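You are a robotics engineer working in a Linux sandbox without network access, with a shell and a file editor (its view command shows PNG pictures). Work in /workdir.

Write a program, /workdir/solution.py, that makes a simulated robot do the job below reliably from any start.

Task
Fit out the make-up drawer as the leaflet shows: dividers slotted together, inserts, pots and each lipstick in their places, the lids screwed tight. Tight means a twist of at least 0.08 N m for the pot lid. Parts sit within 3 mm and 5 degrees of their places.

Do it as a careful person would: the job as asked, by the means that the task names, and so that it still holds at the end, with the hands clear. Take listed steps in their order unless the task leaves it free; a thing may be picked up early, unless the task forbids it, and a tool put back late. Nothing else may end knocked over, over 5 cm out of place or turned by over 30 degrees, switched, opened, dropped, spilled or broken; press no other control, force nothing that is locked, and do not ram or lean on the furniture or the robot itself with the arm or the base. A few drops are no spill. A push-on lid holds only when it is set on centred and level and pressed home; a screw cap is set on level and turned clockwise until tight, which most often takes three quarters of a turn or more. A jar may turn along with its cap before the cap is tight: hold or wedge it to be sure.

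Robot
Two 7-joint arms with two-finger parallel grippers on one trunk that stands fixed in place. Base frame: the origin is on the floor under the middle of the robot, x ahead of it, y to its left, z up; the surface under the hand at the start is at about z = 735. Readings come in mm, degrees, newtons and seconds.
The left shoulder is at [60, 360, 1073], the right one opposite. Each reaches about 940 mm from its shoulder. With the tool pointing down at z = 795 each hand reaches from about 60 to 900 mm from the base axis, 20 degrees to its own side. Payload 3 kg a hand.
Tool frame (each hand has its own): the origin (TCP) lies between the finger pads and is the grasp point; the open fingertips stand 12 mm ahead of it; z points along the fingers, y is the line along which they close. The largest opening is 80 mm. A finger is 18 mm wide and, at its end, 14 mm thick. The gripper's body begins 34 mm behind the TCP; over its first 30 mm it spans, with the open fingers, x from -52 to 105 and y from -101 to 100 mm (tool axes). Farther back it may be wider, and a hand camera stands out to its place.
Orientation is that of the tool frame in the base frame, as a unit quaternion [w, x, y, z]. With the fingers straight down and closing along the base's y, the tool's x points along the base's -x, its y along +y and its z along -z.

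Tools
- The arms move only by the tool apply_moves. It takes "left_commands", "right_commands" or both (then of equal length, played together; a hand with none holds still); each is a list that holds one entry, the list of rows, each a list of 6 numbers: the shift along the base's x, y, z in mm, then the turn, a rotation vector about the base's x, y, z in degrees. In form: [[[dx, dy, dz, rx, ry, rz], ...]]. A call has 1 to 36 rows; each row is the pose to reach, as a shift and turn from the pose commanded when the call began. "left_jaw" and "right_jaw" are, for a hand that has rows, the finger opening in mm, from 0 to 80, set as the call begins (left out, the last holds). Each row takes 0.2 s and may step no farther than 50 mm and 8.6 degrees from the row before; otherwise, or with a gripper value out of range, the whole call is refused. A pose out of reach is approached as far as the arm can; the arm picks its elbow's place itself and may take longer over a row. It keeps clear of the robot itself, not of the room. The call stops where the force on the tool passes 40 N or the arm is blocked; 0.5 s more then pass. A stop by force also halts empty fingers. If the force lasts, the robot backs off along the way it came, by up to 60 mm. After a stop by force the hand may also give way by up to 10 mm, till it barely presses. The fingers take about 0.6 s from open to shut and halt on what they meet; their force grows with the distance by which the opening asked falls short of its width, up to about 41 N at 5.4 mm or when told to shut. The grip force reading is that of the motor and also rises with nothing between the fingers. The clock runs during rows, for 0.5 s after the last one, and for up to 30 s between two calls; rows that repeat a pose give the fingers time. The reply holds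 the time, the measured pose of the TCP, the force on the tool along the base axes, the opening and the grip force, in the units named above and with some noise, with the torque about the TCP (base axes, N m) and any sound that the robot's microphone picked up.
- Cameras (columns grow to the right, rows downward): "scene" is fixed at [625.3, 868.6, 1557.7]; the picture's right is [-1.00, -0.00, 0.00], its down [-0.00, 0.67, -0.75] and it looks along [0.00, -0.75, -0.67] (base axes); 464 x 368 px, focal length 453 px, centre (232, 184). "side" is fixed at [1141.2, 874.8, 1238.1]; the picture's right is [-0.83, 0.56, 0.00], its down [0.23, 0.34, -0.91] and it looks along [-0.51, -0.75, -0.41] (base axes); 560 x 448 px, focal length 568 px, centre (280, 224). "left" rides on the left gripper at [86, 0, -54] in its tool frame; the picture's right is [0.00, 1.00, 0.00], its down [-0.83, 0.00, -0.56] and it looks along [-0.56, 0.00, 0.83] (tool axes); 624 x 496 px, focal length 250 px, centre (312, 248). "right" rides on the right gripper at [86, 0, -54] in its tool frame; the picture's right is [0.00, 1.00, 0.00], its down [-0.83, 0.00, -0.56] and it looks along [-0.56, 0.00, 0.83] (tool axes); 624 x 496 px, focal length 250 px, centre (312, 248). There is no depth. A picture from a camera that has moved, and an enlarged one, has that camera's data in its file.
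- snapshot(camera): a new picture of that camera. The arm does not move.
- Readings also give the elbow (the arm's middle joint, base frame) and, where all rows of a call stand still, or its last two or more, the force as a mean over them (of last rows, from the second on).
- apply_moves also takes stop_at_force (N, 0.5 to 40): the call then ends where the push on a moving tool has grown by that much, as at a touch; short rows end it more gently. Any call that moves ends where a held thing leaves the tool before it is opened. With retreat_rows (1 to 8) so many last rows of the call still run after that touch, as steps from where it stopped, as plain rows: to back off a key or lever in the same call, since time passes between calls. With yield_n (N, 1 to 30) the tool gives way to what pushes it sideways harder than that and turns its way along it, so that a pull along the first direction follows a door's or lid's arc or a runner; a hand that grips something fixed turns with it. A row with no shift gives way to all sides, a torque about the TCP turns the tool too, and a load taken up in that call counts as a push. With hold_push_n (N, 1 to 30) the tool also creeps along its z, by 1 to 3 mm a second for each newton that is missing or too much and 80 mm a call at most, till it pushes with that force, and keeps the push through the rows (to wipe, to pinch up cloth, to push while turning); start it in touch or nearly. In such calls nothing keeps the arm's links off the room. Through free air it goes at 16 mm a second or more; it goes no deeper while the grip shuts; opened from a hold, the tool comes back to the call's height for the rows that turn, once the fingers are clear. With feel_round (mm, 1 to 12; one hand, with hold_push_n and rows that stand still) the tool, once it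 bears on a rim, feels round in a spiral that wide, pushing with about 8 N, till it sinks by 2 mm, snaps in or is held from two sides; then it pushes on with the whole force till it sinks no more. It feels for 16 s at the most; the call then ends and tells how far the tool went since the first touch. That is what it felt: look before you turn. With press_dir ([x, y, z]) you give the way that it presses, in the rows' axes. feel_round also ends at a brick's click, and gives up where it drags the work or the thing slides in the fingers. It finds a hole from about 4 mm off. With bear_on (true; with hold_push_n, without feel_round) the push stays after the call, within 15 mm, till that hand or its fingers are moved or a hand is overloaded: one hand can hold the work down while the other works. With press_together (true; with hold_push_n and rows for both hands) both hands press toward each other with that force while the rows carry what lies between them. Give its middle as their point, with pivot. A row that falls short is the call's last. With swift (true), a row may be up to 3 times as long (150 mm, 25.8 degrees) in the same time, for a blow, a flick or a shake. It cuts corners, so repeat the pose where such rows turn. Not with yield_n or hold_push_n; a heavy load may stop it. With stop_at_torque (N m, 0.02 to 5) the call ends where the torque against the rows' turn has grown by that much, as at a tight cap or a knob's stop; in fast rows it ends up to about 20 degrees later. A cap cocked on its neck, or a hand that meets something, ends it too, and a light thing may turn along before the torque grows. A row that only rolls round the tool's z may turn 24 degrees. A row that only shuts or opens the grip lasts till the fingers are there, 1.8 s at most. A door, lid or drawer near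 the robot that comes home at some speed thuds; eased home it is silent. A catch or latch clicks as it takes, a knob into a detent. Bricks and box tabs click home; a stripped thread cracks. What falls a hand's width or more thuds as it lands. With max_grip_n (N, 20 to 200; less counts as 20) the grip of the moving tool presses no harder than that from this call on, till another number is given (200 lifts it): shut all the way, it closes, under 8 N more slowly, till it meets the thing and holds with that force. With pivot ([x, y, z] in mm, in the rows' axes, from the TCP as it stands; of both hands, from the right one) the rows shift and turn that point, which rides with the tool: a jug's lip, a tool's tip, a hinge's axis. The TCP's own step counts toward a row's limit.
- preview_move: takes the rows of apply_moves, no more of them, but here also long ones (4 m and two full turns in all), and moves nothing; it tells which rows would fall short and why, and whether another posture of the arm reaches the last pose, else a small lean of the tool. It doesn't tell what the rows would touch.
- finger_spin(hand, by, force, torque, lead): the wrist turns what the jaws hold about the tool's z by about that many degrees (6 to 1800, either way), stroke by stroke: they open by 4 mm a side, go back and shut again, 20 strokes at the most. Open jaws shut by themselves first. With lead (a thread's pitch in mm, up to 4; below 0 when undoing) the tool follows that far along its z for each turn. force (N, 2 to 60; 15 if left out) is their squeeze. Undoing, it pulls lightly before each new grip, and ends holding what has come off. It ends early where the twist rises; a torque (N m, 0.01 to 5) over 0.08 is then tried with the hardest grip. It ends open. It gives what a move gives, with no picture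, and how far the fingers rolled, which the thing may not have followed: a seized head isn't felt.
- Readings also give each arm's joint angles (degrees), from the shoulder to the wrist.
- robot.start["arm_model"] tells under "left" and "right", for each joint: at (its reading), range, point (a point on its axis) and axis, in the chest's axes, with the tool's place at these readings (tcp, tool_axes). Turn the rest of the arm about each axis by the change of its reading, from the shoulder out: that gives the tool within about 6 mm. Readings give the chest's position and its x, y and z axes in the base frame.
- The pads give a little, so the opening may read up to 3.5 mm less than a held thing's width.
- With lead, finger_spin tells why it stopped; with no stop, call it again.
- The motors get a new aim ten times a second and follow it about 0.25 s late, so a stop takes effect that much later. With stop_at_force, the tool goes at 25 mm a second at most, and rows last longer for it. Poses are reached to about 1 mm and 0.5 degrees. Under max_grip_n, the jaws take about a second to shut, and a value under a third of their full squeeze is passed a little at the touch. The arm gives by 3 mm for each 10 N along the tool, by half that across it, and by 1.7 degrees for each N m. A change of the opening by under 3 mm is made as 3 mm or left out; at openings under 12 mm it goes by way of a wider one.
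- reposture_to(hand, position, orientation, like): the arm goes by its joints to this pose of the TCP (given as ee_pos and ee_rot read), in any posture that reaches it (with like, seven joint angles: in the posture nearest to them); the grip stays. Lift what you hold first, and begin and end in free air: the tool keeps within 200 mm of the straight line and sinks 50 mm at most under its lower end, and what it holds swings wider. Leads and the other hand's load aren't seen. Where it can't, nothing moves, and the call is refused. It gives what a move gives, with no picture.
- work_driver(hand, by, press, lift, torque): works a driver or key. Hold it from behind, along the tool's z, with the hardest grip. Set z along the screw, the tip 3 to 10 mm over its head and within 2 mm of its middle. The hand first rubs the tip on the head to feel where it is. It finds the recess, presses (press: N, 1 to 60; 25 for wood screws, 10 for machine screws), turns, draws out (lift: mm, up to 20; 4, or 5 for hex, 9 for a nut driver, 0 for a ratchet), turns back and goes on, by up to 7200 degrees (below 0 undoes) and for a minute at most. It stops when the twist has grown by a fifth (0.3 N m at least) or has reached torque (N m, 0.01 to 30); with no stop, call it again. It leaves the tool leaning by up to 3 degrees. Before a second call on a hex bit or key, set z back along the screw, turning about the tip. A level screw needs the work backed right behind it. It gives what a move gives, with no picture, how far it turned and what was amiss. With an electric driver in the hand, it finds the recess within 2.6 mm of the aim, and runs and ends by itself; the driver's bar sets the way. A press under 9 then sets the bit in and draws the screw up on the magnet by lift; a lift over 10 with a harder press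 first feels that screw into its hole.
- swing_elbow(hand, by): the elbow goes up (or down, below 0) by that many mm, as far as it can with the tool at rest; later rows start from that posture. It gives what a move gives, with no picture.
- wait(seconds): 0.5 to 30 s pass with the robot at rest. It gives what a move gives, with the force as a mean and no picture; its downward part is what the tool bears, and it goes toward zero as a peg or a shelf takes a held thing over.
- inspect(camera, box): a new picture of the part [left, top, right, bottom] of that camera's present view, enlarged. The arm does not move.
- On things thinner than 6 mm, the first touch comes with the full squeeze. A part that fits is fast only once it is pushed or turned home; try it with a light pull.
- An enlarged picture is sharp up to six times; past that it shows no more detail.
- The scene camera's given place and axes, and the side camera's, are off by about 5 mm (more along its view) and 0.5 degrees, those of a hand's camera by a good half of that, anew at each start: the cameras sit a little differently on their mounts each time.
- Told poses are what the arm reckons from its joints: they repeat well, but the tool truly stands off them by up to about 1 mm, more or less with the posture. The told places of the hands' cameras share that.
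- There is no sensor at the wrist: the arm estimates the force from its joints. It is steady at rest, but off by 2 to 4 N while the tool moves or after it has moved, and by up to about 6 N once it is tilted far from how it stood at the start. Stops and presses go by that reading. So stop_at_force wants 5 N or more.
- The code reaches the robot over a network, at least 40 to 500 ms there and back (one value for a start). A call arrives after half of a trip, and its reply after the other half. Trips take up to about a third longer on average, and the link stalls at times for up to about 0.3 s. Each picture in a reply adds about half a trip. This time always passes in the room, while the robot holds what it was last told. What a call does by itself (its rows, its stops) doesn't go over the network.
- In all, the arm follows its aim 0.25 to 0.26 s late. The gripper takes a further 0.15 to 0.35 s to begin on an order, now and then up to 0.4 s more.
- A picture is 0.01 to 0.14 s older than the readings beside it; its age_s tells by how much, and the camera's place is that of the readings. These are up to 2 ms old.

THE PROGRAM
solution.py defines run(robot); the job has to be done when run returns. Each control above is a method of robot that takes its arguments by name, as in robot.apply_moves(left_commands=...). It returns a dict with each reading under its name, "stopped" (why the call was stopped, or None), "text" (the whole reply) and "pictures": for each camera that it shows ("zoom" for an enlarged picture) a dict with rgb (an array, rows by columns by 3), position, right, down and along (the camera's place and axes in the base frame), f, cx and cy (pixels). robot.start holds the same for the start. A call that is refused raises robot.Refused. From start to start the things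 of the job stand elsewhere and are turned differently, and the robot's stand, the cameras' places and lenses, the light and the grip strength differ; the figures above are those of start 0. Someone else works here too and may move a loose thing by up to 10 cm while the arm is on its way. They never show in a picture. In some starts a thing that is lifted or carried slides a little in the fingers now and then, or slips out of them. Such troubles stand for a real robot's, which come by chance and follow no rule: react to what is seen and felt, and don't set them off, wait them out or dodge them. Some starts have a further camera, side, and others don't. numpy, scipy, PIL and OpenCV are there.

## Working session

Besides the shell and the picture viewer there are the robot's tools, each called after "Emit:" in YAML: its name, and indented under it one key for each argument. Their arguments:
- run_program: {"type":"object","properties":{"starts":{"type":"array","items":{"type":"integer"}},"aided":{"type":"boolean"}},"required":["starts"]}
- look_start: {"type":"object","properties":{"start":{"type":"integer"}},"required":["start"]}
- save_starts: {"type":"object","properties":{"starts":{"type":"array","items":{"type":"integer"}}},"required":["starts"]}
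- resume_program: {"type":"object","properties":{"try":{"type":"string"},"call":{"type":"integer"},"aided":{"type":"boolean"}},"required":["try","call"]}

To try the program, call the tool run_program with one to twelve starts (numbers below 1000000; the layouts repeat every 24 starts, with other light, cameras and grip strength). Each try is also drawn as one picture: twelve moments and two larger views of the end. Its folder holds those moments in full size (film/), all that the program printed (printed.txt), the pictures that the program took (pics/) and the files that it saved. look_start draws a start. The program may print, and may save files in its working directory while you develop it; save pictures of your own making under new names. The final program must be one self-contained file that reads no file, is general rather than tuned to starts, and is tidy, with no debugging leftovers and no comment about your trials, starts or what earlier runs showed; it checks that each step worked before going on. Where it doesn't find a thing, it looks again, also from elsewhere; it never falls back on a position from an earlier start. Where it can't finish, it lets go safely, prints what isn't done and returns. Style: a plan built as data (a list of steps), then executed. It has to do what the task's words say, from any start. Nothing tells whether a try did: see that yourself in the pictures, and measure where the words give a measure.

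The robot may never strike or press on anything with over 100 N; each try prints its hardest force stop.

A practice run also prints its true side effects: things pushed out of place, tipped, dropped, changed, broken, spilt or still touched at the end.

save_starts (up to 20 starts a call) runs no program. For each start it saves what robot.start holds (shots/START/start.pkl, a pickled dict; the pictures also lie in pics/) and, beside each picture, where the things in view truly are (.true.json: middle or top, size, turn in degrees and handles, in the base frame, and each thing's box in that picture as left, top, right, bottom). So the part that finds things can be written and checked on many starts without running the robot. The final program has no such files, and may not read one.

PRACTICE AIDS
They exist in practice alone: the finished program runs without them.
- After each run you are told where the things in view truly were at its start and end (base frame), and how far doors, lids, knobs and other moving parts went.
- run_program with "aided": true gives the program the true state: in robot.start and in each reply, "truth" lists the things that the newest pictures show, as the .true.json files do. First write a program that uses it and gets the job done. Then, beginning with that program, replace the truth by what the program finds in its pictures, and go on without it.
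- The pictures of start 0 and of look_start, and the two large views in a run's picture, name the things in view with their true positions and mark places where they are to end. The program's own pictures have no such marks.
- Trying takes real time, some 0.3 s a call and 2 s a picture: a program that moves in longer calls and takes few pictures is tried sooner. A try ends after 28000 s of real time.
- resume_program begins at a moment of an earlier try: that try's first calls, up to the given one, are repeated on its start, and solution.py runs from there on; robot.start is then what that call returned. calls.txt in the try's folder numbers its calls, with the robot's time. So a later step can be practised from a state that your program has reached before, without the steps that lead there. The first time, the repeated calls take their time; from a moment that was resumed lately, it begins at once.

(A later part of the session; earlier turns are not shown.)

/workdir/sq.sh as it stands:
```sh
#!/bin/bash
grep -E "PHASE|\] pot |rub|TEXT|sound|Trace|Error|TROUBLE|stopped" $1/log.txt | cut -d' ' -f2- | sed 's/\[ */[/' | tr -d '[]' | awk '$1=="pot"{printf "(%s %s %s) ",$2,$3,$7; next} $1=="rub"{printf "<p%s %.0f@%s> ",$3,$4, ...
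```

```bash
cd /workdir; cat src/g_handle.py src/g_pass.py
```

```text
# ---------------------------------------------------------------- picking and placing

# A place for a thing: its host (None: the table), its pose in the host, the height there of the first edge that it has
# to pass on the way down, how far aside it keeps until then, and the least drop.
Place = namedtuple('Place', 'host pose mouth aside drop', defaults=((0, 0), 0))
# A grip: the tool's pose and the side that it comes from, in the thing's frame, the width and depth held, its pitch.
Grip = namedtuple('Grip', 'pose side width depth pitch cost')
# One way to carry a thing: the opening to take it with, the pose that it is to have in its host,
# the opening to leave it with, and how far above that pose the fingers must let go.
Way = namedtuple('Way', 'arm grip opening goal release drop', defaults=(None,) * 4)


def face_grips(shape, face, hold):
    """The grips from the side that the z of a face's frame points to."""
    found, body = [], hand_points(80)[hand_points(80)[:, 2] < -30]
    for heading, offset, depth, pitch in itertools.product(hold.headings, hold.offsets, hold.depths, range(-28, 29, 7)):
        height = hold.top - depth + depth / 2 * np.cos(np.radians(pitch)) + 9 * abs(np.sin(np.radians(pitch)))
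        pose = face @ frame(0, 0, height, heading) @ tool_pose(-offset, 0, 0, 0, pitch) @ frame(z=depth / 2 - FINGERTIP)
        if shape.depth(np.eye(4), apply(pose, body)).max() < -5:
            cost = abs(pitch) / 7 + abs(offset) / 40 + (hold.depths[0] - depth) / 3
            found.append(Grip(pose, face[:3, 2], hold.width, depth, pitch, cost))
    return found


@lru_cache
def top_grips(shape, hold):
    return face_grips(shape, np.eye(4), hold)


@lru_cache
def side_grips(shape, box, period):
    """The grips on a block from its other sides. A plate can also be taken anywhere along its top, or aslant."""
    found, plate = [], box[1] < 6
    aslant = [face @ twist([0, 0, 0, roll, 0, 0]) for face in FACES[2:4] for roll in (-32, -16, 16, 32)]
    for face in FACES + aslant if plate else FACES[1:]:
        size = abs(face[:3, :3]) @ box
        base = frame(z=box[2] / 2) @ inv(face) @ frame(z=-size[2] / 2)
        axes = [k for k in (0, 1) if size[k] < 62]
        for k in [k for k in axes if abs(face[k, 2]) < 0.5] or axes:
            end = size[1 - k] / 2 - 10
            offsets = np.linspace(-end, end, 2 * int(end / 24 + 0.9) + 1)
            hold = Hold(size[k], size[2], (14, 8), (90 - 90 * k, 270 - 90 * k), offsets)
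            if plate and size[k] > 6:
                hold = hold._replace(depths=(size[2] + 4, size[2] - 0.5))
            elif not period:
                hold = hold._replace(offsets=(0,), **(dict(headings=ANY) if face is FACES[1] else dict(depths=(26,))))
            found += face_grips(shape, base, hold)
    return found


def tool_at(pose, grip, back=0.0):
    """The tool's pose for a grip on a thing at a pose, so far back along its way in."""
    return pose @ frame(*back * grip.side) @ grip.pose


def frame_of(host):
    return np.eye(4) if host is None else host.pose


def pressing(point, heading, pitch):
    """The tool pose at which the lowest edge of the fingertips lies across a point."""
    return tool_pose(*point, heading, pitch) @ frame(-9 * np.sign(pitch), 0, -FINGERTIP)


class Handler(Surveyor):
    """Takes things up and sets them into their places."""

    # ---- choosing a way

    def hand_room(self, tool, opening, thing):
        return self.clearance(apply(tool, hand_points(opening)), thing)

    def opening_for(self, thing, start, grip):
        """The cost and the widest opening with which the fingers fit around a thing, or None."""
        tool = tool_at(start, grip, max(0, 7 - grip.depth))
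        for cost, slack, margin in ((0, 7, 3), (0.7, 4.5, 1.5), (2, 2.5, 0.7), (3, 1.5, 0.3)):
            opening = max(grip.width + 2 * slack, 13)
            if self.hand_room(tool, opening, thing) > margin:
                shuts = all(self.hand_room(tool, width, thing) > 0 for width in np.arange(grip.width + 2, opening, 6))
                return (cost, opening) if shuts else None
        return None

    def release_for(self, thing, way, place):
        """The cost, the opening and the drop with which the fingers can let go of a thing, or None."""
        tool = frame_of(place.host) @ way.goal @ way.grip.pose
        guided = min(0.55 * (place.mouth - place.pose[2, 3]), 15)
        for drop, (cost, slack) in itertools.product(np.arange(place.drop, guided + 0.1, 2), ((0, 4), (0.3, 1.5))):
            opening = max(way.grip.width + 2 * slack, 13)
            if self.hand_room(raised(tool, drop), opening, thing) > 0.6:
                return cost + (drop - place.drop) / 6, opening, drop
        return None

    def takings(self, thing, start, grips):
        """The arms and grips that reach a thing at a pose from above, with their costs."""
        for arm, grip in itertools.product(self.arms, grips):
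            slant = np.degrees(np.arccos(np.clip(start[2, :3] @ grip.side, -1, 1)))
            if slant < 48:
                setbacks = sum(abs(grip.pose[:3, 1] @ other.pose[:3, 1]) > 0.9 for other in thing.failed_grips)
                strain = arm.strain_below(start @ grip.pose) + (arm.pose[2, 3] > HIGH)
                yield grip.cost + slant / 10 + 2 * setbacks + strain, Way(arm, grip)

    def ways(self, thing, start, place, takings=None):
        """The ways to carry a thing from a pose to a place, or just to take it, with their costs, the easiest first."""
        if takings is None:
            takings = self.takings(thing, start, top_grips(thing.shape, thing.kind.hold))
        options, order = [], itertools.count()

        def offer(cost, way):
            if cost < np.inf:
                heapq.heappush(options, (cost, next(order), way))

        for taking in takings:
            offer(*taking)
        while options:
            cost, _, way = heapq.heappop(options)
            if way.opening is None:
                if taking := self.opening_for(thing, start, way.grip):
                    offer(cost + taking[0], way._replace(opening=taking[1]))
            elif place is None or way.release:
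                yield cost, way
            elif way.goal is None:
                roll = way.arm.posture(start @ way.grip.pose)[2]
                for turn in range(0, 360, thing.kind.period or 45):
                    goal = place.pose @ frame(yaw=turn)
                    leave = frame_of(place.host) @ goal @ way.grip.pose
                    winding = abs(roll - way.arm.posture(leave)[2])
                    offer(cost + way.arm.strain_below(leave) + winding / 150, way._replace(goal=goal))
            elif leaving := self.release_for(thing, way, place):
                offer(cost + leaving[0], way._replace(release=leaving[1], drop=leaving[2]))

    def effort(self, thing, start, place):
        return next(self.ways(thing, start, place), [np.inf])[0]

    def onward(self, thing, way, place):
        """The cost and the easiest way to a place with a given arm and grip; None if there is none."""
        return next(self.ways(thing, thing.pose, place, [(0, Way(*way[:3]))]), None)

    def choose(self, thing, place, takings=None):
        """The easiest way that the robot confirms it can follow, or None."""
        for _, way in itertools.islice(self.ways(thing, thing.pose, place, takings), 20):
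            self.park(self.other(way.arm))
            ends = [thing.pose] if place is None else [thing.pose, frame_of(place.host) @ way.goal]
            stops = [[at_height(tool, TABLE + 150), tool] for tool in (end @ way.grip.pose for end in ends)]
            if way.arm.reaches([pose for over, tool in stops for pose in (over, tool, over)]):
                log('way', thing.kind.name, way.arm.side, 'cost', float(_), 'at', way.grip.pose[:3, 3], 'pitch', round(pitch_of(thing.pose @ way.grip.pose)), 'stretch', [round(way.arm.posture(s[1])[0]) for s in stops], way.opening, way.release, way.drop)
                return way
        return None

    # ---- picking

    def watch(self, arm, thing):
        """Make sure that the things that stand around one are still where they were."""
        around = [t for t in self.loose() if t is not thing and apart(t.pose, thing.pose) < 160]
        if gone := self.gone(around, [arm.look()]):
            self.lose(*gone)

    def relook(self, arm, thing):
        """Find a thing anew from close by."""
        if thing.carrier is self.rack:
            views = [arm.look()]
            self.sight_host(arm, self.rack, views)
            found = fit(thing.shape, thing.pose, views, [2, 0.3, 0, 0, 0, 0.2], [12, 0, 0, 0, 0, 0],
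                        others=self.bodies(thing))
        else:
            views = [arm.look(np.vstack([thing.corners + [x, y, 0] for x, y in square(12)]))]
            if tilt_of(thing.pose) < 1 and thing.kind not in DIVIDERS:
                found = settle(thing.kind, thing.pose, views, self.bodies(thing))
                found = found._replace(pose=nearest_twin(found.pose, thing.pose, thing.kind.period))
            else:
                thing.views = thing.views + views
                pose = polish(thing.kind, thing.pose, thing.views, self.bodies(thing)).pose
                found = refit(thing.shape, pose, views, self.bodies(thing))
        log('relook', thing.kind.name, untwist(inv(thing.pose) @ found.pose), found.score, found.count)
        if found.count > 25:
            if found.score < 0.5 or norm(untwist(inv(thing.pose) @ found.pose)[3:5]) > 20:
                self.lose(thing)
            thing.pose = found.pose

    def close_on(self, thing, way):
        """Feel down to a grip and shut the fingers. A flat thing is taken with the fingertips on what it lies on."""
        arm, grip = way.arm, way.grip
        target = tool_at(thing.pose, grip, -2 * (grip.depth < 6))
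        for _ in range(2):
            touched = arm.feel(target)
            short = norm(arm.pose[:3, 3] - tool_at(thing.pose, grip)[:3, 3])
            if short < (3 if touched or grip.depth < 6 else 1.2):
                break
        log('grip', thing.kind.name, untwist(inv(tool_at(thing.pose, grip)) @ arm.pose))
        if short > 3.5 or not max(grip.width - 5, 1.5) < arm.jaws(0) < grip.width + 2.5:
            thing.failed_grips.append(grip)
            if thing.carrier is None:
                self.forget(thing)
            arm.jaws(way.opening)
            arm.go(tool_at(thing.pose, grip, grip.depth + 15), 10)
            raise Trouble(f'the fingers did not get hold of the {thing.kind.name}')

    def grasp(self, thing, way):
        arm, grip = way.arm, way.grip
        clear = max(grip.depth, thing.kind.hold.depths[0])
        self.travel(arm, raised(tool_at(thing.pose, grip, clear + 12), 48), way.opening)
        self.relook(arm, thing)
        self.watch(arm, thing)
        for _ in range(3):
            arm.go(tool_at(thing.pose, grip, clear + 12))
            self.relook(arm, thing)
            if norm(untwist(inv(arm.pose) @ tool_at(thing.pose, grip, clear + 12))) < 4:
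                break
        if self.hand_room(tool_at(thing.pose, grip, max(0, 7 - grip.depth)), way.opening, thing) < -0.5:
            raise Trouble(f'the fingers have no room around the {thing.kind.name}')
        self.close_on(thing, way)

    def take_over(self, thing, way):
        """Note that a thing is in a hand now, squared and centred by the fingers."""
        thing.hand_to(way.arm)
        thing.views, thing.failed_grips = [], []
        off = untwist(thing.local @ way.grip.pose)
        thing.way = way
        thing.local = thing.gripped = twist(off * [thing.kind is not POT, 0, 1, 0, 1, 0]) @ inv(way.grip.pose)

    def pick(self, thing, way):
        self.grasp(thing, way)
        stood, thing.origin = tilt_of(thing.pose) < 1, (way.arm, way.arm.pose)
        self.take_over(thing, way)
        way.arm.go(raised(way.arm.pose, 25), 8)
        if not stood:
            self.sight_load(way.arm, thing, [way.arm.look(), way.arm.look(thing.corners)], 0)

    # ---- placing

    def sight_load(self, arm, thing, views, doubt=0.055):
        """Measure where the held thing sits in the hand: as gripped, unless a slide fits better beyond the doubt."""
        start, others = arm.pose @ thing.gripped, self.bodies(thing) + self.other(arm).body
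        pivot = arm.pose @ inv(tool_pose(0, 0, 0, 0, thing.way.grip.pitch))
        if thing.kind in DIVIDERS:
            sigma, spans = [0, 0.7, 0.3, 0.2, 0.2, 0.5], None
        else:
            sigma, spans = [1, 0.7, 0.7, 0.5, 1, 2], [2, 1, 0, 0, 0, 0]
        firm = fit(thing.shape, start, views, sigma, spans, pivot, others)
        slid = [pivot @ frame(z=-down) @ inv(pivot) @ start for down in (-2, 2, 7, 12) if doubt < 1]
        sigma = np.maximum(sigma, [1, 0, 2.5, 0, 2.5, 0])
        fits = [firm] + [fit(thing.shape, pose, views, sigma, [0, 1, 3, 0, 8, 0], pivot, others) for pose in slid]
        best = max(fits, key=lambda f: contrast(thing.shape, f.pose, views, others) * (1 + doubt * (f is firm)))
        log('load', 'SLID' * (best is not firm), *[x for f in (firm, best)[:1 + (best is not firm)] for x in (untwist(inv(pivot) @ f.pose @ inv(start) @ pivot), f.score, contrast(thing.shape, f.pose, views, others))], best.count, arm.width)
        if best.score < 0.25:
            raise Trouble(f'the {thing.kind.name} is not to be seen in the hand')
        thing.pose = best.pose
        if best is not firm:
            thing.gripped = thing.local

    def sight(self, arm, thing, host, doubt=0.055):
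        """Measure the held thing and its host. Gives the pictures."""
        views = [arm.look(None if host in (self.drawer, self.rack, None) else host.corners), arm.look(thing.corners)]
        self.sight_load(arm, thing, views, doubt)
        if host is not None:
            self.sight_host(arm, host, views)
        return views

    def line_up(self, arm, thing, place, way):
        """Tell whether the held thing is right over the mouth of its place; if it is not, move it there."""
        goal = frame_of(place.host) @ at_height(way.goal, place.mouth + 2.5)
        turn = untwist(goal @ inv(thing.pose))[3:]
        log('miss', untwist(inv(goal) @ thing.pose), arm.stray, arm.moves)
        if norm(turn) < 0.7 and abs(np.radians(turn[2])) * thing.shape.size[0] < 0.7:
            if norm(goal[:3, 3] - thing.pose[:3, 3]) < 1.3:
                return True
            turn *= 0
        # The arm cannot turn by less than half a degree, so a fine turn is made by way of a wider one.
        tool, wide = (twist([*goal[:3, 3], *by]) @ frame(*-thing.pose[:3, 3]) @ arm.pose
                      for by in (turn, turn + [0, 0, 2 * (0 < norm(turn) < 0.7)]))
        descent = [raised(tool, dz) for dz in (4, 2.5, 1, 0)]
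        arm.play(arm.line(arm.pose, raised(wide, 5), 3, 2)[-28:] + descent, stop_at_force=7)
        return False

    def lower(self, arm, thing, place, way):
        """Lower the lined-up thing into its place. Tells whether it went all the way in."""
        seat = raised(frame_of(place.host) @ way.goal, way.drop)
        tool = frame(*seat[:3, 3] - thing.pose[:3, 3]) @ arm.pose
        arm.feel(raised(tool, -3 * (way.drop == 0)), step=1.5, start=at_height(tool, arm.pose[2, 3]))
        log('down', thing.pose[2, 3] - seat[2, 3], untwist(inv(seat) @ thing.pose), arm.force)
        leeway = max(5, 0.3 * (place.mouth - way.goal[2, 3]) - way.drop) if thing.kind in DIVIDERS else 2.5
        return thing.pose[2, 3] < seat[2, 3] + leeway

    def set_in(self, arm, thing, place, way, gate):
        """Bring a held thing down beside the walls to the mouth of its place, and lower it into that."""
        self.sight(arm, thing, place.host)
        arm.go(at_height(frame_of(place.host) @ gate, thing.pose[2, 3]) @ inv(thing.local))
        if arm.feel(frame_of(place.host) @ gate @ inv(thing.local)):
            raise Trouble(f'the {thing.kind.name} met something on its way down')
        for again in (False, True, True, True):
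            for count in range(6):
                self.sight(arm, thing, place.host, 0 if again and not count else 0.055)
                if self.line_up(arm, thing, place, way):
                    break
            start = arm.pose
            if self.lower(arm, thing, place, way):
                return
            log('RETRY')
            arm.go(raised(start, 3), 4)
        raise Trouble(f'the {thing.kind.name} did not go in')

    def sight_groove(self, divider, seat, views):
        """Turn the drawer about the far one of two grooves till the near one, which is seen best, fits exactly."""
        end = divider.shape.size[0] / 2 * np.sign(apply(inv(divider.pose), views[0].eye)[0])
        sides = Shape(DRAWER.shape.solids, [apply(seat, [(0.97 * end, y, 0), (end, y, 0)]) for y in (-2.35, 2.35)], 0.1)
        found = fit(sides, self.drawer.pose, views, [0, 0, 0, 0, 0, 1], None, self.drawer.pose @ seat @ frame(-end),
                    self.bodies(self.drawer), reaches=(1.5, 1, 0.8))
        log('groove', untwist(inv(self.drawer.pose @ seat @ frame(end)) @ found.pose @ seat @ frame(end)), found.score, found.count)
        if found.score > 0.7:
            self.drawer.pose = found.pose

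    def set_level(self, arm, divider, host, rest):
        """Lower a held divider onto an edge, where it turns level in the fingers: the camera cannot see its tilt."""
        tool = host.pose @ rest @ inv(divider.local)
        arm.go(at_height(tool, arm.pose[2, 3]))
        arm.feel(raised(tool, 18))
        if not arm.feel(raised(tool, -8), step=1.5):
            raise Trouble(f'the {divider.kind.name} has slid in the fingers')
        log('rim', arm.pose[2, 3] - tool[2, 3], arm.force)
        divider.pose = host.pose @ levelled(inv(host.pose) @ divider.pose, rest[2, 3])
        divider.gripped = divider.local
        arm.go(raised(arm.aim, 6), 3)

    def slot_in(self, arm, divider, place, way, gate):
        """Set a held divider level beside its grooves or its slot in the rack, and lower it into them."""
        self.sight_host(arm, place.host, [arm.look()])
        self.set_level(arm, divider, place.host, at_height(gate, place.mouth))
        views = self.sight(arm, divider, place.host, 1)
        if place.host is self.drawer:
            self.sight_groove(divider, at_height(way.goal, RIM), views)
        for _ in range(10):
            if self.line_up(arm, divider, place, way):
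                break
        start = arm.pose
        if not self.lower(arm, divider, place, way):
            log('RETRY')
            arm.go(raised(start, 60), 8)
            raise Trouble(f'the {divider.kind.name} did not go in')

    def put(self, thing, place, way):
        arm, plate = way.arm, thing.kind in DIVIDERS
        gate = frame(*place.aside) @ at_height(way.goal, place.mouth + 2.5)
        above = frame_of(place.host) @ gate
        self.travel(arm, at_height(above, max(TABLE + 72, above[2, 3] + (100 if plate else 20))) @ inv(thing.local))
        if place.host and place.host.carrier:
            self.sight_host(arm, place.host.carrier, [arm.look()])
        (self.slot_in if plate else self.set_in)(arm, thing, place, way, gate)
        thing.hand_to(place.host)
        thing.local = way.goal
        arm.jaws(way.release)
        arm.go(raised(arm.aim, thing.kind.hold.depths[0] + 35), 8)

    # ---- pressing with the fingertips

    def reach_down(self, points, thing, shift=(0, 0, 0)):
        """The arm and the tool pose with which the shut fingertips most easily press on a thing at one of some points,
        with room to draw it along by a shift; None if there is none."""
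        options, path = [], np.linspace(0, shift, int(norm(shift) / 3) + 1)[:, None] + [0, 0, 2]
        for point, arm, pitch, turn in itertools.product(points, self.arms, (0, 7, 14, 21, -7, -14), range(0, 360, 15)):
            tool = pressing(point, heading_of(arm.pose) + turn, pitch)
            strain = max(arm.strain_below(tool), arm.strain(frame(*shift) @ tool))
            options.append((strain + abs(pitch) / 7 + abs(wrap(turn)) / 90 + 2 * (arm.pose[2, 3] > HIGH), arm, tool))
        for cost, arm, tool in sorted(options, key=itemgetter(0)):
            if cost < np.inf and self.clearance(np.vstack(apply(tool, hand_points(0)) + path), thing) > 1:
                return arm, tool
        return None

    def touch(self, arm, tool, force=6, above=4):
        """Feel down to a pose at which the fingertips should meet something. Gives how much higher they met it."""
        arm.go(raised(tool, above), 8)
        if not arm.feel(raised(tool, -8 - force / 3), force, 1.5):
            raise Trouble('the fingertips met nothing')
        return arm.pose[2, 3] - tool[2, 3]

    def rub(self, arm, centre, target, turn, push):
        """Press the touching fingertips on a thing, draw its centre to a target, turn it about that, and lift off."""
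        touch, down = inv(frame(*centre)) @ arm.pose, dict(hold_push_n=push, press_dir=[0, 0, -1])
        arm.play([arm.pose] * 6, **down)
        shares = np.r_[np.linspace(0, 1, int(norm(target - centre) / 4) + 2)[1:], np.ones(int(abs(turn) / 8.3) + 2)]
        turns = np.r_[np.linspace(0, turn, len(shares) - 1), turn]
        rows = [frame(*centre + share * (target - centre), 0, angle) @ touch for share, angle in zip(shares, turns)]
        for part in np.array_split(rows, len(rows) // 37 + 1):
            arm.play([at_height(row, arm.pose[2, 3]) for row in part], **down)
        log('rub', arm.side, round(pitch_of(arm.pose)), turn, push, 'off', arm.pose[:2, 3] - rows[-1][:2, 3], arm.force)
        arm.play([raised(arm.pose, dz) for dz in (4, 12, 22, 32, 32)])


# ---------------------------------------------------------------- turning things over, from hand to hand

STAND_OFF = 190


def hands_apart(first, second):
    """Whether two hands can hold a thing with these grips, and come and go, without touching."""
    for grip, other in ((first, second), (second, first)):
        solid, points = hand_shape(round(other.width + 12), True), hand_points(round(grip.width + 12))
        for back, other_back in ((0, 0), (20, 0), (50, 0), (0, 20), (0, 50)):
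            tool, other_tool = tool_at(np.eye(4), grip, back), tool_at(np.eye(4), other, other_back)
            if solid.depth(other_tool, apply(tool, points)).max() > -4:
                return False
    return True


class Passer(Handler):
    """Brings a thing that lies the wrong way up into a grip from above by passing it from hand to hand."""

    def meetings(self, thing, ways):
        """Poses of a thing over the table in which two hands can hold it, each from its own side, the easiest first."""
        left, right = (apply(way.grip.pose, [0, 0, -250]) for way in sorted(ways, key=lambda way: -way.arm.sign))
        abreast = twist([0, 0, 0, *Rotation.align_vectors([[0, 1, 0]], [left - right])[0].as_rotvec(degrees=True)])
        rolled = [twist([0, 0, 0, 0, roll, 0]) @ abreast @ frame(*-thing.shape.middle) for roll in range(0, 360, 15)]
        dips = [np.array([(pose @ way.grip.pose)[2, 1:3] for way in ways]) for pose in rolled]
        rolled = [(pose, dip[:, 1].sum()) for pose, dip in zip(rolled, dips)
                  if abs(dip[:, 0]).max() < 0.8 and dip[:, 1].max() < 0.15]
        options = []
        for x, y in lattice(range(320, 701, 60), range(-480, 481, 60)):
            inside, beside = -gap(square(1, x, y), self.table), gap(square(1, x, y), self.drawer.outline)
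            spot, here = abs(bearing((x, y))) / 15 + max(0, 3 - inside / 40) + np.clip(1.5 - beside / 40, 0, 1.5), []
            for (pose, dip), turn in itertools.product(rolled * int(inside > 0), range(-45, 46, 15)):
                pose = frame(x, y, TABLE + 130, turn) @ pose
                strain = sum(way.arm.strain(tool_at(pose, way.grip, back), 30)
                             for way in ways for back in (0, STAND_OFF))
                here += [(spot + strain + 2 * dip + abs(turn - bearing((x, y))) / 50, pose)] * int(strain < np.inf)
            options += sorted(here, key=itemgetter(0))[:12:3]
        for _, pose in sorted(options, key=itemgetter(0)):
            tools = [tool_at(pose, way.grip, back) for way in ways for back in (0, 60, 120, STAND_OFF)]
            points = np.vstack([apply(tool, hand_points(80)) for tool in tools] + [apply(pose, thing.shape.points)])
            if apply(inv(self.leaflet.pose), points)[:, 1].max() < 40:
                for lift in range(-70, 80, 15):
                    if self.clearance(points + [0, 0, lift], thing) > 22:
                        yield raised(pose, lift)
                        break

    def first_grips(self, thing, start):
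        """The ways to take a thing at a pose by any of its sides, the easiest first."""
        grips = side_grips(thing.shape, thing.kind.box, thing.kind.period) + top_grips(thing.shape, thing.kind.hold)
        return self.ways(thing, start, None, self.takings(thing, start, grips))

    def chain(self, thing, place):
        """The easiest row of grips, in one hand after the other, that ends with a way to a place, or None."""
        sides = [grip for grip in side_grips(thing.shape, thing.kind.box, thing.kind.period) if grip.pitch == 0]
        nexts = {arm: [(6 + grip.cost, Way(arm, grip, grip.width + 12)) for grip in sides] for arm in self.arms}
        for arm, grip in itertools.product(self.arms, top_grips(thing.shape, thing.kind.hold)):
            way = Way(arm, grip, max(grip.width + 12, 13))
            cost, onward = self.onward(thing, way, place) or (9, None)
            if onward or thing.kind not in DIVIDERS:
                nexts[arm].append((grip.cost + cost, way._replace(goal=place.pose)))
        firsts, order = itertools.islice(self.first_grips(thing, thing.pose), 40), itertools.count()
        options, unreachable = [(cost, next(order), [way]) for cost, way in firsts], set()
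        for _ in range(4000):
            if not options:
                break
            cost, _, ways = heapq.heappop(options)
            if id(ways[0]) in unreachable or len(ways) > 1 and not hands_apart(ways[-2].grip, ways[-1].grip):
                continue
            if ways[-1].goal is None:
                for more, way in nexts[self.other(ways[-1].arm)]:
                    if len(ways) < 2 or way.goal is not None:
                        heapq.heappush(options, (cost + more, next(order), ways + [way]))
            elif not self.choose(thing, None, [(0, ways[0])]):
                unreachable.add(id(ways[0]))
            elif all(next(self.meetings(thing, pair), None) is not None for pair in zip(ways, ways[1:])):
                log('chain', cost, [(w.arm.side, w.grip.side.round(), w.grip.pose[:3, 3].round(), w.grip.pitch) for w in ways])
                return ways
        return None

    def hand_over(self, thing, way):
        """Pass a held thing to the other hand, which takes it in a given way."""
        giver, taker = thing.way, way.arm
        self.park(taker)
        for pose in itertools.islice(self.meetings(thing, [giver, way]), 24):
            offer, start = pose @ inv(thing.local), tool_at(pose, way.grip, STAND_OFF)
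            if giver.arm.reaches([raised(offer, 60), offer, tool_at(pose, giver.grip, STAND_OFF)]):
                self.route(giver.arm, offer)
                if taker.reaches([start, pose @ way.grip.pose]):
                    break
        else:
            raise Trouble(f'the hands cannot meet to pass on the {thing.kind.name}')
        log('meeting', apply(pose, thing.shape.middle), offer[:3, 2], start[:3, 2])
        self.sight_load(giver.arm, thing, [giver.arm.look(), giver.arm.look(thing.corners)], 0)
        self.route(taker, tool_at(thing.pose, way.grip, STAND_OFF), way.opening)
        try:
            for back in (60, 15):
                taker.go(tool_at(thing.pose, way.grip, way.grip.depth + back), 25)
                pivot = frame(*apply(thing.pose, thing.shape.middle)) @ frame(*-taker.pose[:3, 3]) @ taker.pose
                views, others = [taker.look(thing.corners)], self.bodies(thing) + giver.arm.body
                swung = [giver.arm.pose @ twist([0, 0, 0, 0, by, 0]) @ thing.local for by in (0, -2.5, 2.5, -5, 5)]
                found = max((fit(thing.shape, pose, views, [2, 2, 1, 1, 1, 1], [4, 4, 0, 0, 0, 0], pivot, others)
                             for pose in swung), key=merit_of)
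                log('offered', untwist(inv(pivot) @ found.pose @ inv(thing.pose) @ pivot), found.score, found.count)
                if found.score < 0.4:
                    raise Trouble(f'the {thing.kind.name} is not to be seen in the {giver.arm.side} hand')
                thing.pose = found.pose
            self.close_on(thing, way)
        except Trouble:
            taker.go(tool_at(thing.pose, way.grip, STAND_OFF), 25, way.opening)
            self.park(taker)
            raise
        retreat = frame(*thing.pose[:3, :3] @ giver.grip.side * STAND_OFF) @ giver.arm.pose
        self.take_over(thing, way)
        giver.arm.jaws(giver.grip.width + 12)
        with suppress(FellShort):
            giver.arm.go(retreat, 20)
        self.park(giver.arm)
        self.sight_load(taker, thing, [taker.look(), taker.look(thing.corners)], 0)
```

View /workdir/runs/073_start59/film.png

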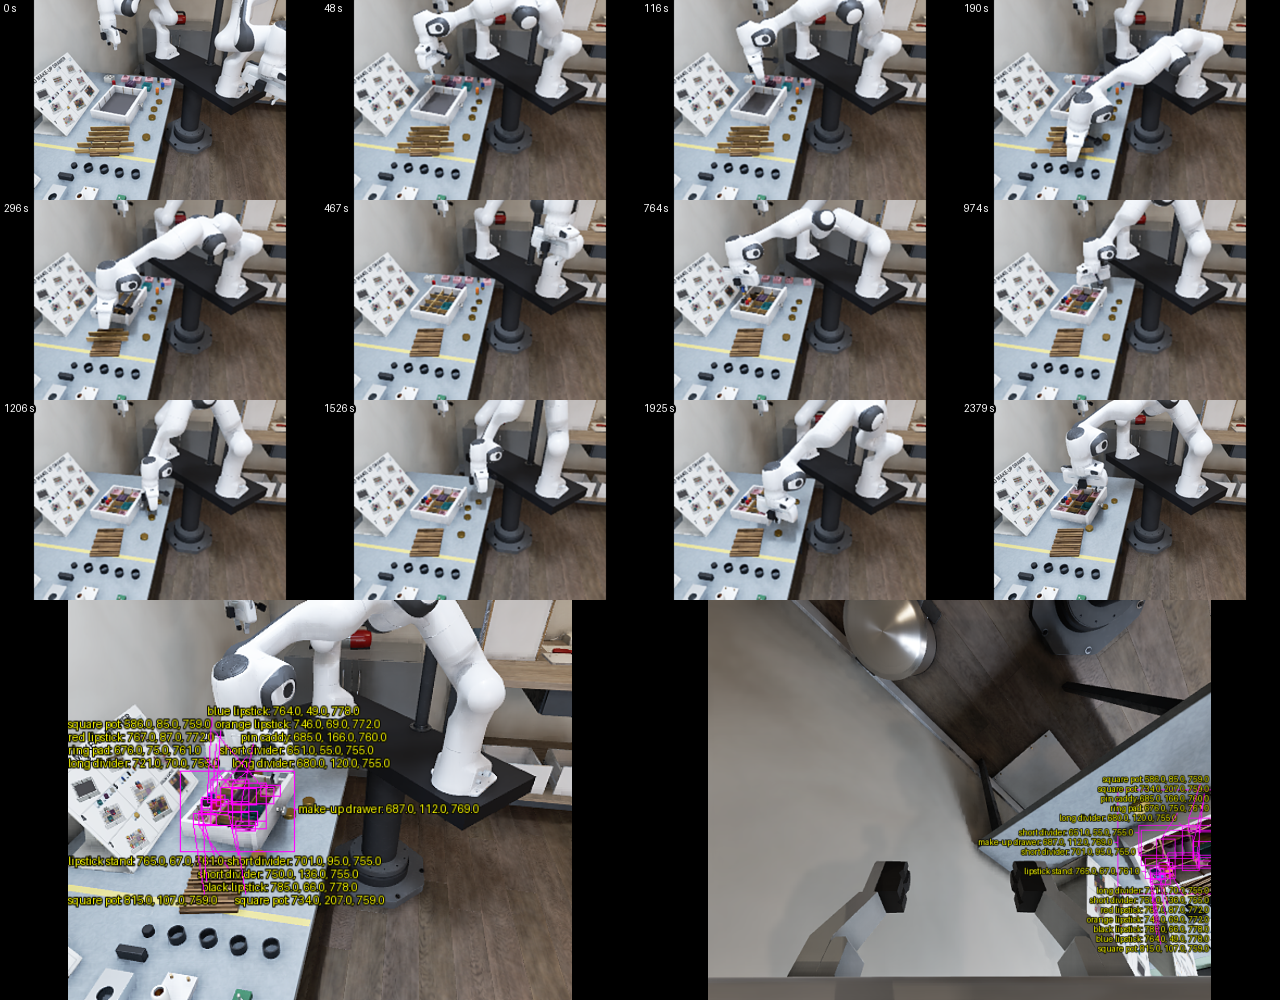

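```bash
cd /workdir; ls -d runs/*_start11 runs/*_start35; for d in runs/*_start35 runs/04*_start11 runs/05*_start11; do echo $d; grep -E "way (lid|pot)|relay|chain|nudge" $d/log.txt | cut -c1-150; done; echo; grep -E "way |relay|chain|check|host drawer" runs/073_start59/log.txt | sed -n '1,200p' | grep -E "way|check|relay" | cut -c1-150 | head -50
```

```text
runs/006_start11
runs/055_start35
runs/055_start35
runs/04*_start11
runs/05*_start11

[85/23] way long divider left cost 5.19 at [-45.46   0.    24.31] pitch 7 stretch [693, 613] 13. 13 0.
[117/32] check long divider [-0.24 -0.27  0.57  0.01  0.01 -0.12] 0.92 300
[118/32] way long divider left cost 7.91 at [-45.92   0.    25.11] pitch 14 stretch [697, 638] 13. 13 10.
[148/41] check long divider [ 0.19 -0.85 -0.27  0.02  0.11  0.06] 0.94 308
[149/41] way short divider left cost 2.34 at [-12.46   0.    24.31] pitch 7 stretch [666, 617] 13. 13 15.
[177/50] check short divider [-0.   -0.17  0.17  0.    0.01 -0.07] 1. 124
[178/50] way short divider left cost 3.14 at [-12.46   0.    24.31] pitch 7 stretch [682, 582] 13. 13 15.
[209/59] check short divider [-0.    0.01  0.19  0.    0.01 -0.09] 1. 124
[210/59] way short divider left cost 4.11 at [-12.46   0.    24.31] pitch 7 stretch [701, 555] 13. 13 15.
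[238/68] check short divider [-0.    0.03  0.19 -0.    0.01  0.06] 1. 124
[239/68] way pin caddy left cost 2.11 at [ 0.  -0.  32.3] pitch 0 stretch [450, 574] 71 65 10.
[264/79] check pin caddy [ 0.56 -0.2   1.12 -0.02  0.01 -0.26] 0.96 314
[265/79] way ring pad left cost 2.4 at [ 0.  -0.  28.3] pitch 0 stretch [564, 597] 71 65 14.
[285/86] way ring pad right cost 3.14 at [-0.   0.  28.3] pitch 1 stretch [500, 673] 71 65 14.
[313/99] check ring pad [-2.22  0.65  2.47  0.06  0.37  0.12] 0.7 506
[314/99] way lipstick stand right cost 0.39 at [-0.  -0.  30.3] pitch 0 stretch [507, 458] 71 65 0.
[314/99] relay to [421.22  34.85] 7.53 56
[337/106] way lipstick stand left cost 7.13 at [-0.   -0.4  31.31] pitch 7 stretch [434, 664] 71 65 12.
[365/117] check lipstick stand [-0.96 -1.4   0.73 -0.29  0.05  0.06] 0.99 576
[366/117] way red lipstick left cost 1.09 at [ 0.    0.34 44.31] pitch 7 stretch [650, 655] 30 24 0.
[393/129] check red lipstick [ 0.64  0.1   0.03 -0.03  0.01 -0.1 ] 0.83 134
[394/129] way orange lipstick left cost 0.75 at [ 0.  -0.  43.3] pitch 0 stretch [379, 661] 30 24 4.
[417/139] check orange lipstick [ 1.05 -0.22  0.18  0.02 -0.05  1.82] 0.86 119
[418/139] way black lipstick left cost 2.17 at [ 0.    0.34 44.31] pitch 7 stretch [369, 678] 30 24 0.
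[446/151] check black lipstick [-0.04 -0.78 -0.01 -0.01  0.01 -1.28] 0.84 130
[447/151] way blue lipstick left cost 3.72 at [-0.   0.  43.3] pitch 0 stretch [346, 685] 30 24 14.
[475/164] check blue lipstick [ 0.01  0.53  0.04 -0.04 -0.01  2.1 ] 0.89 136
[476/164] way pot left cost 3.11 at [-0.69  0.69 40.81] pitch 7 stretch [522, 691] 46 35. 0.
[502/175] check pot [-0.02 -0.22 -0.05  0.23 -0.09 -0.38] 0.97 322
[503/175] way pot left cost 0.48 at [ 0.  -0.  39.8] pitch 0 stretch [623, 630] 46 35. 0.
[530/186] check pot [-0.42 -0.3  -0.1  -0.05 -0.14 -0.21] 0.96 264
[531/186] way pot left cost 0.52 at [ 0.   0.  39.8] pitch 0 stretch [330, 609] 46 35. 0.
[558/197] check pot [ 0.54 -1.01 -0.46  0.18 -0.11 -0.11] 0.95 266
[559/197] way pot left cost 0.53 at [ 0.   0.  39.8] pitch 0 stretch [455, 512] 46 35. 0.
[585/208] check pot [ 0.72  0.13 -0.3   0.07 -0.13 -0.26] 0.98 258
[843/253] way lid left cost 0. at [-0.   -7.84 17.59] pitch 28 stretch [417] 49. None None
[958/275] way lid left cost 0. at [ 5.07 -5.07 17.21] pitch 21 stretch [466] 49. None Nonegrep: runs/04*_start11/log.txt: No such file or directory
grep: runs/05*_start11/log.txt: No such file or directory
```

```bash
cd /workdir; ./sq.sh runs/073_start61 | head -12 | cut -c1-2500; echo; ./sq.sh runs/073_start66 | head -8 | cut -c1-2500
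```

```text
(-0.72 1.27 -1.7) <p14 -128@10> (-1.37 0.9 -1.47) <p14 -120@10> (0.23 0.9 -2.58) <p14 -120@10> (-0.06 -0.24 -4.05) <p14 -128@10> (0.23 -1.06 -2.51) <p7 -72@10> (0.78 -1.1 -3.9) <p7 -88@10> (0.63 -0.99 -3.92) <p7 -88@10> (0.54 -1.12 -4.01) <p7 -88@10> (0.6 -0.82 -4.39) <p7 -88@10> (0.21 -1.16 -3.51) (0.14 -0.38 -3.95) <p7 -22@24> (0.13 -0.39 -4.88) <p8 -22@24> (0.74 -0.56 -4.44) <p7 -22@24> (1.16 -0.8 -3.99) <p7 13@6> (0.86 -1.13 -2.96) <p7 12@6> (0.36 -0.4 -1.86) <p7 11@6> (0.34 -0.66 -0.81) <p7 10@6> (-0.62 0.11 0.67) <p7 8@6> (-0.64 -0.03 0.83) <p7 8@6> (-0.75 0.08 0.76) <p7 8@6> (-0.56 0.15 1.23) <p14 -3@24> (0.64 -0.77 0.88) <p7 8@6> (-0.5 -0.45 2.3) <p7 -4@24> 
TROUBLE back left lid the pot does not end up square in its cell with the lid tight
(0.08 -1.34 2.63) <p7 -72@10> (-0.09 -0.88 -3.34) <p7 -88@10> (0.43 -1.04 -4.07) <p7 -88@10> (-0.06 -0.22 -5.76) <p7 -88@10> (-0.08 -0.4 -5.64) (-0.15 0.25 -5.73) <p7 -22@24> (0.4 -0.6 -4.32) <p7 -22@24> (0.73 -0.98 -3.57) <p8 -22@24> (0.83 -1. -3.47) <p7 12@6> (1.47 -1.4 -2.49) <p7 11@6> (0.38 0.39 -0.96) <p7 10@6> (0.13 0.63 0.02) <p7 9@6> (-0.08 0.6 0.8) <p14 8@6> (0.88 -0.7 2.12) <p14 -4@24> (0.66 -1.45 2.01) <p8 -4@24> (0.88 -1.45 2.15) <p7 -4@24> (1.26 -0.78 2.1) <p7 -4@24> (1.59 -0.91 2.25) <p7 -4@24> 
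TROUBLE back left lid the pot does not end up square in its cell with the lid tight
(1.49 -1.68 0.77) <p7 -80@10> (-1.12 -0.09 -3.3) <p7 -88@10> (-0.81 -0.4 -6.73) <p17 -136@10> (-0.71 -0.28 -6.27) (-0.26 0.2 -5.4) <p14 -22@24> (0.4 -0.4 -4.69) <p8 -22@24> (0.25 -0.72 -3.93) <p8 -22@24> (0.1 -0.85 -3.49) <p7 12@6> (-0.61 -0.5 -1.43) <p7 10@6> (-0.98 0.5 -0.2) <p7 9@6> (-1.12 0.53 -0.06) <p17 9@6> (-0.9 0.18 0.51) <p17 8@6> (-0.74 0.06 0.98) <p17 8@6> (-0.45 -0.07 1.61) <p14 -3@24> (0.04 -0.57 1.35) <p7 -3@24> (0.88 -0.91 1.55) <p7 -3@24> (1.02 -0.26 1.69) <p7 -3@24> 
TROUBLE back left lid the pot does not end up square in its cell with the lid tight
(0.88 -0.85 2.08) <p7 -72@10> (1.13 -1.41 -1.83) <p7 -88@10> (-0.56 -0.74 -4.27) <p7 -88@10> (-0.02 -0.23 -4.32) <p7 -72@10> (-0.06 -0.42 -3.87) (-0. 0.22 -5.14) <p8 -22@24> (0.98 -0.84 -3.74) <p8 -22@24> (1.15 -0.83 -3.76) <p8 -22@24> (1.09 -0.89 -3.41) <p7 12@6> (1.06 -1.07 -2.74) <p7 12@6> (-0.47 0.45 -1.2) <p7 10@6> (-0.14 0.06 -0.19) <p14 9@6> (1.02 -1.11 0.92) <p7 8@6> (0.44 -0.5 1.87) <p7 -3@24> (1.13 -0.62 1.84) <p7 -3@24> (1.57 -1.09 2.11) <p7 -4@24> (1.73 -1.27 1.89) <p7 -3@24> (1.37 -0.53 1.36) <p7 -3@24> 
TROUBLE back left lid the pot does not end up square in its cell with the lid tight
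(1.35 -1.19 0.98) <p7 -72@10> (2.05 -2.09 -0.03) <p7 -88@10> (-0.33 -0.2 -5.52) <p7 -96@10> (-0.88 -0.12 -5.52) (-0.19 0.17 -5.6) <p14 -22@24> (0.43 -0.21 -4.77) <p14 -22@24> (0.76 -0.43 -4.25) <p7 -22@24> (0.83 -0.51 -4.31) <p7 13@6> (0.3 -0.4 -2.43) <p7 11@6> (0.42 -0.25 -0.87) <p7 10@6> (1.01 -0.69 0.16) <p7 9@6> (1.23 -0.29 1.03) <p7 -3@24> (1.37 -1.36 1.86) <p7 -3@24> (1.23 -1.63 1.64) <p8 -3@24> (1.26 -1.7 0.93) <p7 8@6> (-0.26 0.24 1.6) <p7 -3@24> (1.09 -1.55 1.54) <p14 -3@24> 
TROUBLE back left lid the pot does not end up square in its cell with the lid tight
(1.16 -2.23 -0.11) <p7 -80@10> (0.89 -1.12 -2.41) <p7 -88@10> (0.69 -1.57 -1.2) <p7 -80@10> (-0.03 -0.47 -4.57) <p7 -88@10> (-0.36 -0.07 -4.34) (-0.19 0.84 -5.58) <p14 -22@24> (0.48 -0.22 -4.97) <p14 -22@24> (0.27 -0.46 -4.24) <p8 -22@24> (0.4 -0.39 -4.5) <p14 14@6> (-0.28 0.51 -3.69) <p7 13@6> (-0.42 0.38 -1.82) <p14 11@6> (0.43 -0.16 -1.1) <p14 10@6> (0.41 0.15 0.15) <p7 9@6> (-0.06 0.85 0.92) <p14 8@6> (-0.04 -0.25 2.54) <p14 -4@24> (1.26 -1.37 3.04) <p7 -5@24> (1.08 -0.96 2.93) <p7 -4@24> (0.43 0.23 2.79) <p7 -4@24> 
TROUBLE back left lid the pot does not end up square in its cell with the lid tight

   stopped: stopped in row 4 (left hand): the held thing left the tool; the commanded pose is now the measured
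TROUBLE black lipstick something slipped out of the left hand
   stopped: stopped in row 15 (left hand): the held thing left the tool; the commanded pose is now the measure
TROUBLE front right pot something slipped out of the left hand
(-1.21 1.7 0.26) <p0 -280@10> (0.2 0.52 -1.28) <p0 -280@10> (0.74 -0.08 -1.62) <p0 -280@10> (-0.27 -0.84 -5.56) <p0 -280@10> (0.11 -0.43 -6.45) (0.14 0.05 -5.92) <p0 -22@24> (-0.17 -0.35 -5.46) <p0 -22@24> (-0.55 -0.36 -4.8) <p0 -22@24> (-0.95 -0.79 -3.65) <p-1 13@6> (-0.16 -1.12 -2.01) <p0 11@6> (-1.06 -0.5 -0.91) <p0 10@6> (0.62 0.66 1.7) <p0 -3@24> (0.2 -0.97 1.4) <p0 -3@24> (0.22 -1.22 1.15) <p0 -3@24> (-0.5 -0.13 1.1) <p0 -3@24> (-0.56 -0.66 0.59) <p0 8@6> (-0.42 -0.35 1.41) <p0 -3@24> (-0.31 -1.38 1.22) <p0 -3@24> 
TROUBLE back left lid the pot does not end up square in its cell with the lid tight
(-0.82 0.03 0.4) <p0 -280@10> (-0.63 -0.95 -5.13) (-0.51 -0.68 -4.81) <p0 -22@24> (-0.63 -1.2 -3.7) <p0 -22@24> (-0.84 -1.27 -3.25) <p0 -22@24> (-1. -1.29 -3.34) <p0 12@6> (-0.67 -1.19 -1.99) <p0 11@6> (-1.24 -0.43 -0.3) <p0 9@6> (0.62 0.26 1.71) <p0 -3@24> (0.17 -0.91 1.71) <p0 -3@24> (-0.06 -0.3 1.34) <p0 -3@24> (-0.74 -1.62 1.21) <p0 -3@24> (-1.24 -0.98 1.07) <p0 -3@24> (0.32 -1.7 0.54) <p0 8@6> (0.17 -0.43 2.99) <p0 -4@24> 
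TROUBLE back left lid the pot does not end up square in its cell with the lid tight
```

```bash
cd /workdir; ls -t tmp/*.py | head -20; grep -l "32" tmp/*.py | head; head -60 runs/073_start59/log.txt | cut -c1-170 | grep -v watch | head -60
```

```text
tmp/p67.py
tmp/lint.py
tmp/p66.py
tmp/_state.py
tmp/tq5.py
tmp/tq.py
tmp/p65.py
tmp/defl.py
tmp/tq4.py
tmp/tq3.py
tmp/phase.py
tmp/unw.py
tmp/tq2.py
tmp/tq1.py
tmp/twist2.py
tmp/twist.py
tmp/p64.py
tmp/_sol.py
tmp/prev.py
tmp/slips.py
tmp/_sol.py
tmp/p64.py
tmp/p66.py
tmp/phase.py
tmp/q.py
tmp/tq.py
tmp/tq4.py
tmp/twist.py
tmp/unw.py
[2/0] == mark s0
[2/0] #### STEP 0 drawer survey_table cpu 0 MB 104 1
[81/22] elbow right [-127.3 -441.  1327.9] [ -90.1 -331.  1361.9]
[84/23] host drawer [ 0.5  -0.47 -0.25 -0.02  0.06 -0.02] 0.85 872
[84/23] == mark s1
[84/23] #### STEP 1 back long divider fit_in cpu 29 MB 339 129
[85/23] way long divider left cost 5.19 at [-45.46   0.    24.31] pitch 7 stretch [693, 613] 13. 13 0.
[87/24] host rack [-0.72 -0.29 -0.04 -0.06  0.05 -0.06] 0.87 1296
[87/24] relook long divider [-0.07  0.    0.    0.   -0.   -0.02] 0.93 300
[90/26] host rack [-0.23 -0.03  0.09  0.    0.02  0.03] 0.91 995
[90/26] relook long divider [0.04 0.03 0.   0.   0.   0.01] 0.95 291
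[91/26] grip long divider [-0.31  0.77 -0.25 -0.17  0.09 -0.12]
[97/27] host drawer [ 0.16 -0.14 -0.03 -0.11 -0.03  0.02] 0.95 837
[100/27] rim -0.31 [-0.1 -2.8 -0.9]
[103/29] load  [-0.    0.09  0.23  0.05  0.14  0.15] 0.91 0.56 306 3.4
[103/29] host drawer [ 0.14 -0.15 -0.27 -0.08 -0.07 -0.02] 0.93 1054
[103/29] groove [ 0.   -0.06  0.    0.    0.    0.01] 1. 152
[103/29] miss [ 0.13 -7.86  3.25 -0.05  0.15  0.17] [-0.25  0.4  -0.1 ] 2
[104/29] miss [ 0.5   0.47  0.27  0.59 -0.2   0.26] [0.2  0.18 0.07] 3
[105/29] miss [ 0.52  0.4   0.19  0.01  0.14 -0.17] [0.08 0.58 0.23] 4
[106/29] miss [ 0.55  0.16  0.2   0.06 -0.37 -0.02] [ 0.17  0.3  -0.08] 5
[107/29] down 1.01 [-0.25 -0.16  1.01  0.09 -0.26  0.09] [ 0.2 -2.4 -1.2]
[112/30] host drawer [-0.38  0.25 -0.44 -0.36 -0.07  0.09] 0.92 786
[114/30] pressed -0.06
[117/32] host drawer [ 0.04 -0.05 -0.56 -0.38 -0.01  0.02] 0.9 1418
[117/32] check long divider [-0.24 -0.27  0.57  0.01  0.01 -0.12] 0.92 300
[117/32] == mark s2
[117/32] #### STEP 2 front long divider fit_in cpu 32 MB 339 173
[118/32] way long divider left cost 7.91 at [-45.92   0.    25.11] pitch 14 stretch [697, 638] 13. 13 10.
[120/33] host rack [ 0.06  0.97  0.05 -0.11  0.02  0.03] 0.9 1121
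[120/33] relook long divider [-0.01  0.07  0.   -0.   -0.    0.02] 0.96 307
[123/35] host rack [-0.1   0.05  0.06 -0.06  0.02  0.  ] 0.85 864
[123/35] relook long divider [-0.03  0.09  0.    0.    0.    0.02] 0.9 266
[124/35] grip long divider [-0.32  0.73  0.08 -0.27 -0.23  0.07]
[130/36] host drawer [-0.63 -0.03  0.28 -0.13 -0.09 -0.2 ] 0.85 1080
[133/36] rim -0.36 [-1.1 -1.8 -1.1]
[136/38] load  [0.   0.11 0.16 0.01 0.05 0.02] 0.93 0.62 390 3.4
[136/38] host drawer [-0.02  0.19  0.37 -0.01 -0.1  -0.11] 0.84 1657
[136/38] groove [ 0.   -0.7   0.   -0.    0.    0.16] 1. 152
[136/38] miss [-0.69  8.52  3.08 -0.   -0.   -0.05] [-0.2   0.35 -0.25] 2
[137/38] miss [ 0.83 -0.58 -0.33 -0.1   0.06  0.07] [-0.71 -0.03 -0.19] 3
[138/38] down -0.13 [ 0.34 -0.11 -0.13 -0.1   0.06  0.07] [-1.7 -1.1 -1.3]
[143/39] host drawer [ 0.54 -0.1   0.5  -0.17 -0.11 -0.09] 0.76 1029
[145/39] pressed -1.19
[148/41] host drawer [-0.04  0.37  0.57 -0.16 -0.06  0.  ] 0.72 2002
[148/41] check long divider [ 0.19 -0.85 -0.27  0.02  0.11  0.06] 0.94 308
[148/41] == mark s3
[148/41] #### STEP 3 left short divider fit_in cpu 37 MB 339 212
[149/41] way short divider left cost 2.34 at [-12.46   0.    24.31] pitch 7 stretch [666, 617] 13. 13 15.
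[151/42] host rack [ 0.21  1.01  0.08  0.11 -0.06 -0.08] 0.92 887
[151/42] relook short divider [-0.06 -0.06  0.    0.   -0.    0.03] 1. 162
[154/44] host rack [-0.24 -0.05  0.35  0.08 -0.08 -0.  ] 0.91 741
[154/44] relook short divider [-0.01 -0.02  0.    0.   -0.   -0.01] 0.95 153
[155/44] grip short divider [-0.03  0.26  0.75 -0.27 -0.01 -0.  ]
[160/45] host drawer [ 0.61 -0.57 -0.02  0.06 -0.03  0.1 ] 0.77 1155
[163/45] rim -0.01 [-0.2 -1.3 -1.6]
[166/47] load  [-0.    0.03  0.2   0.02  0.01  0.11] 0.94 0.65 208 3.4
```

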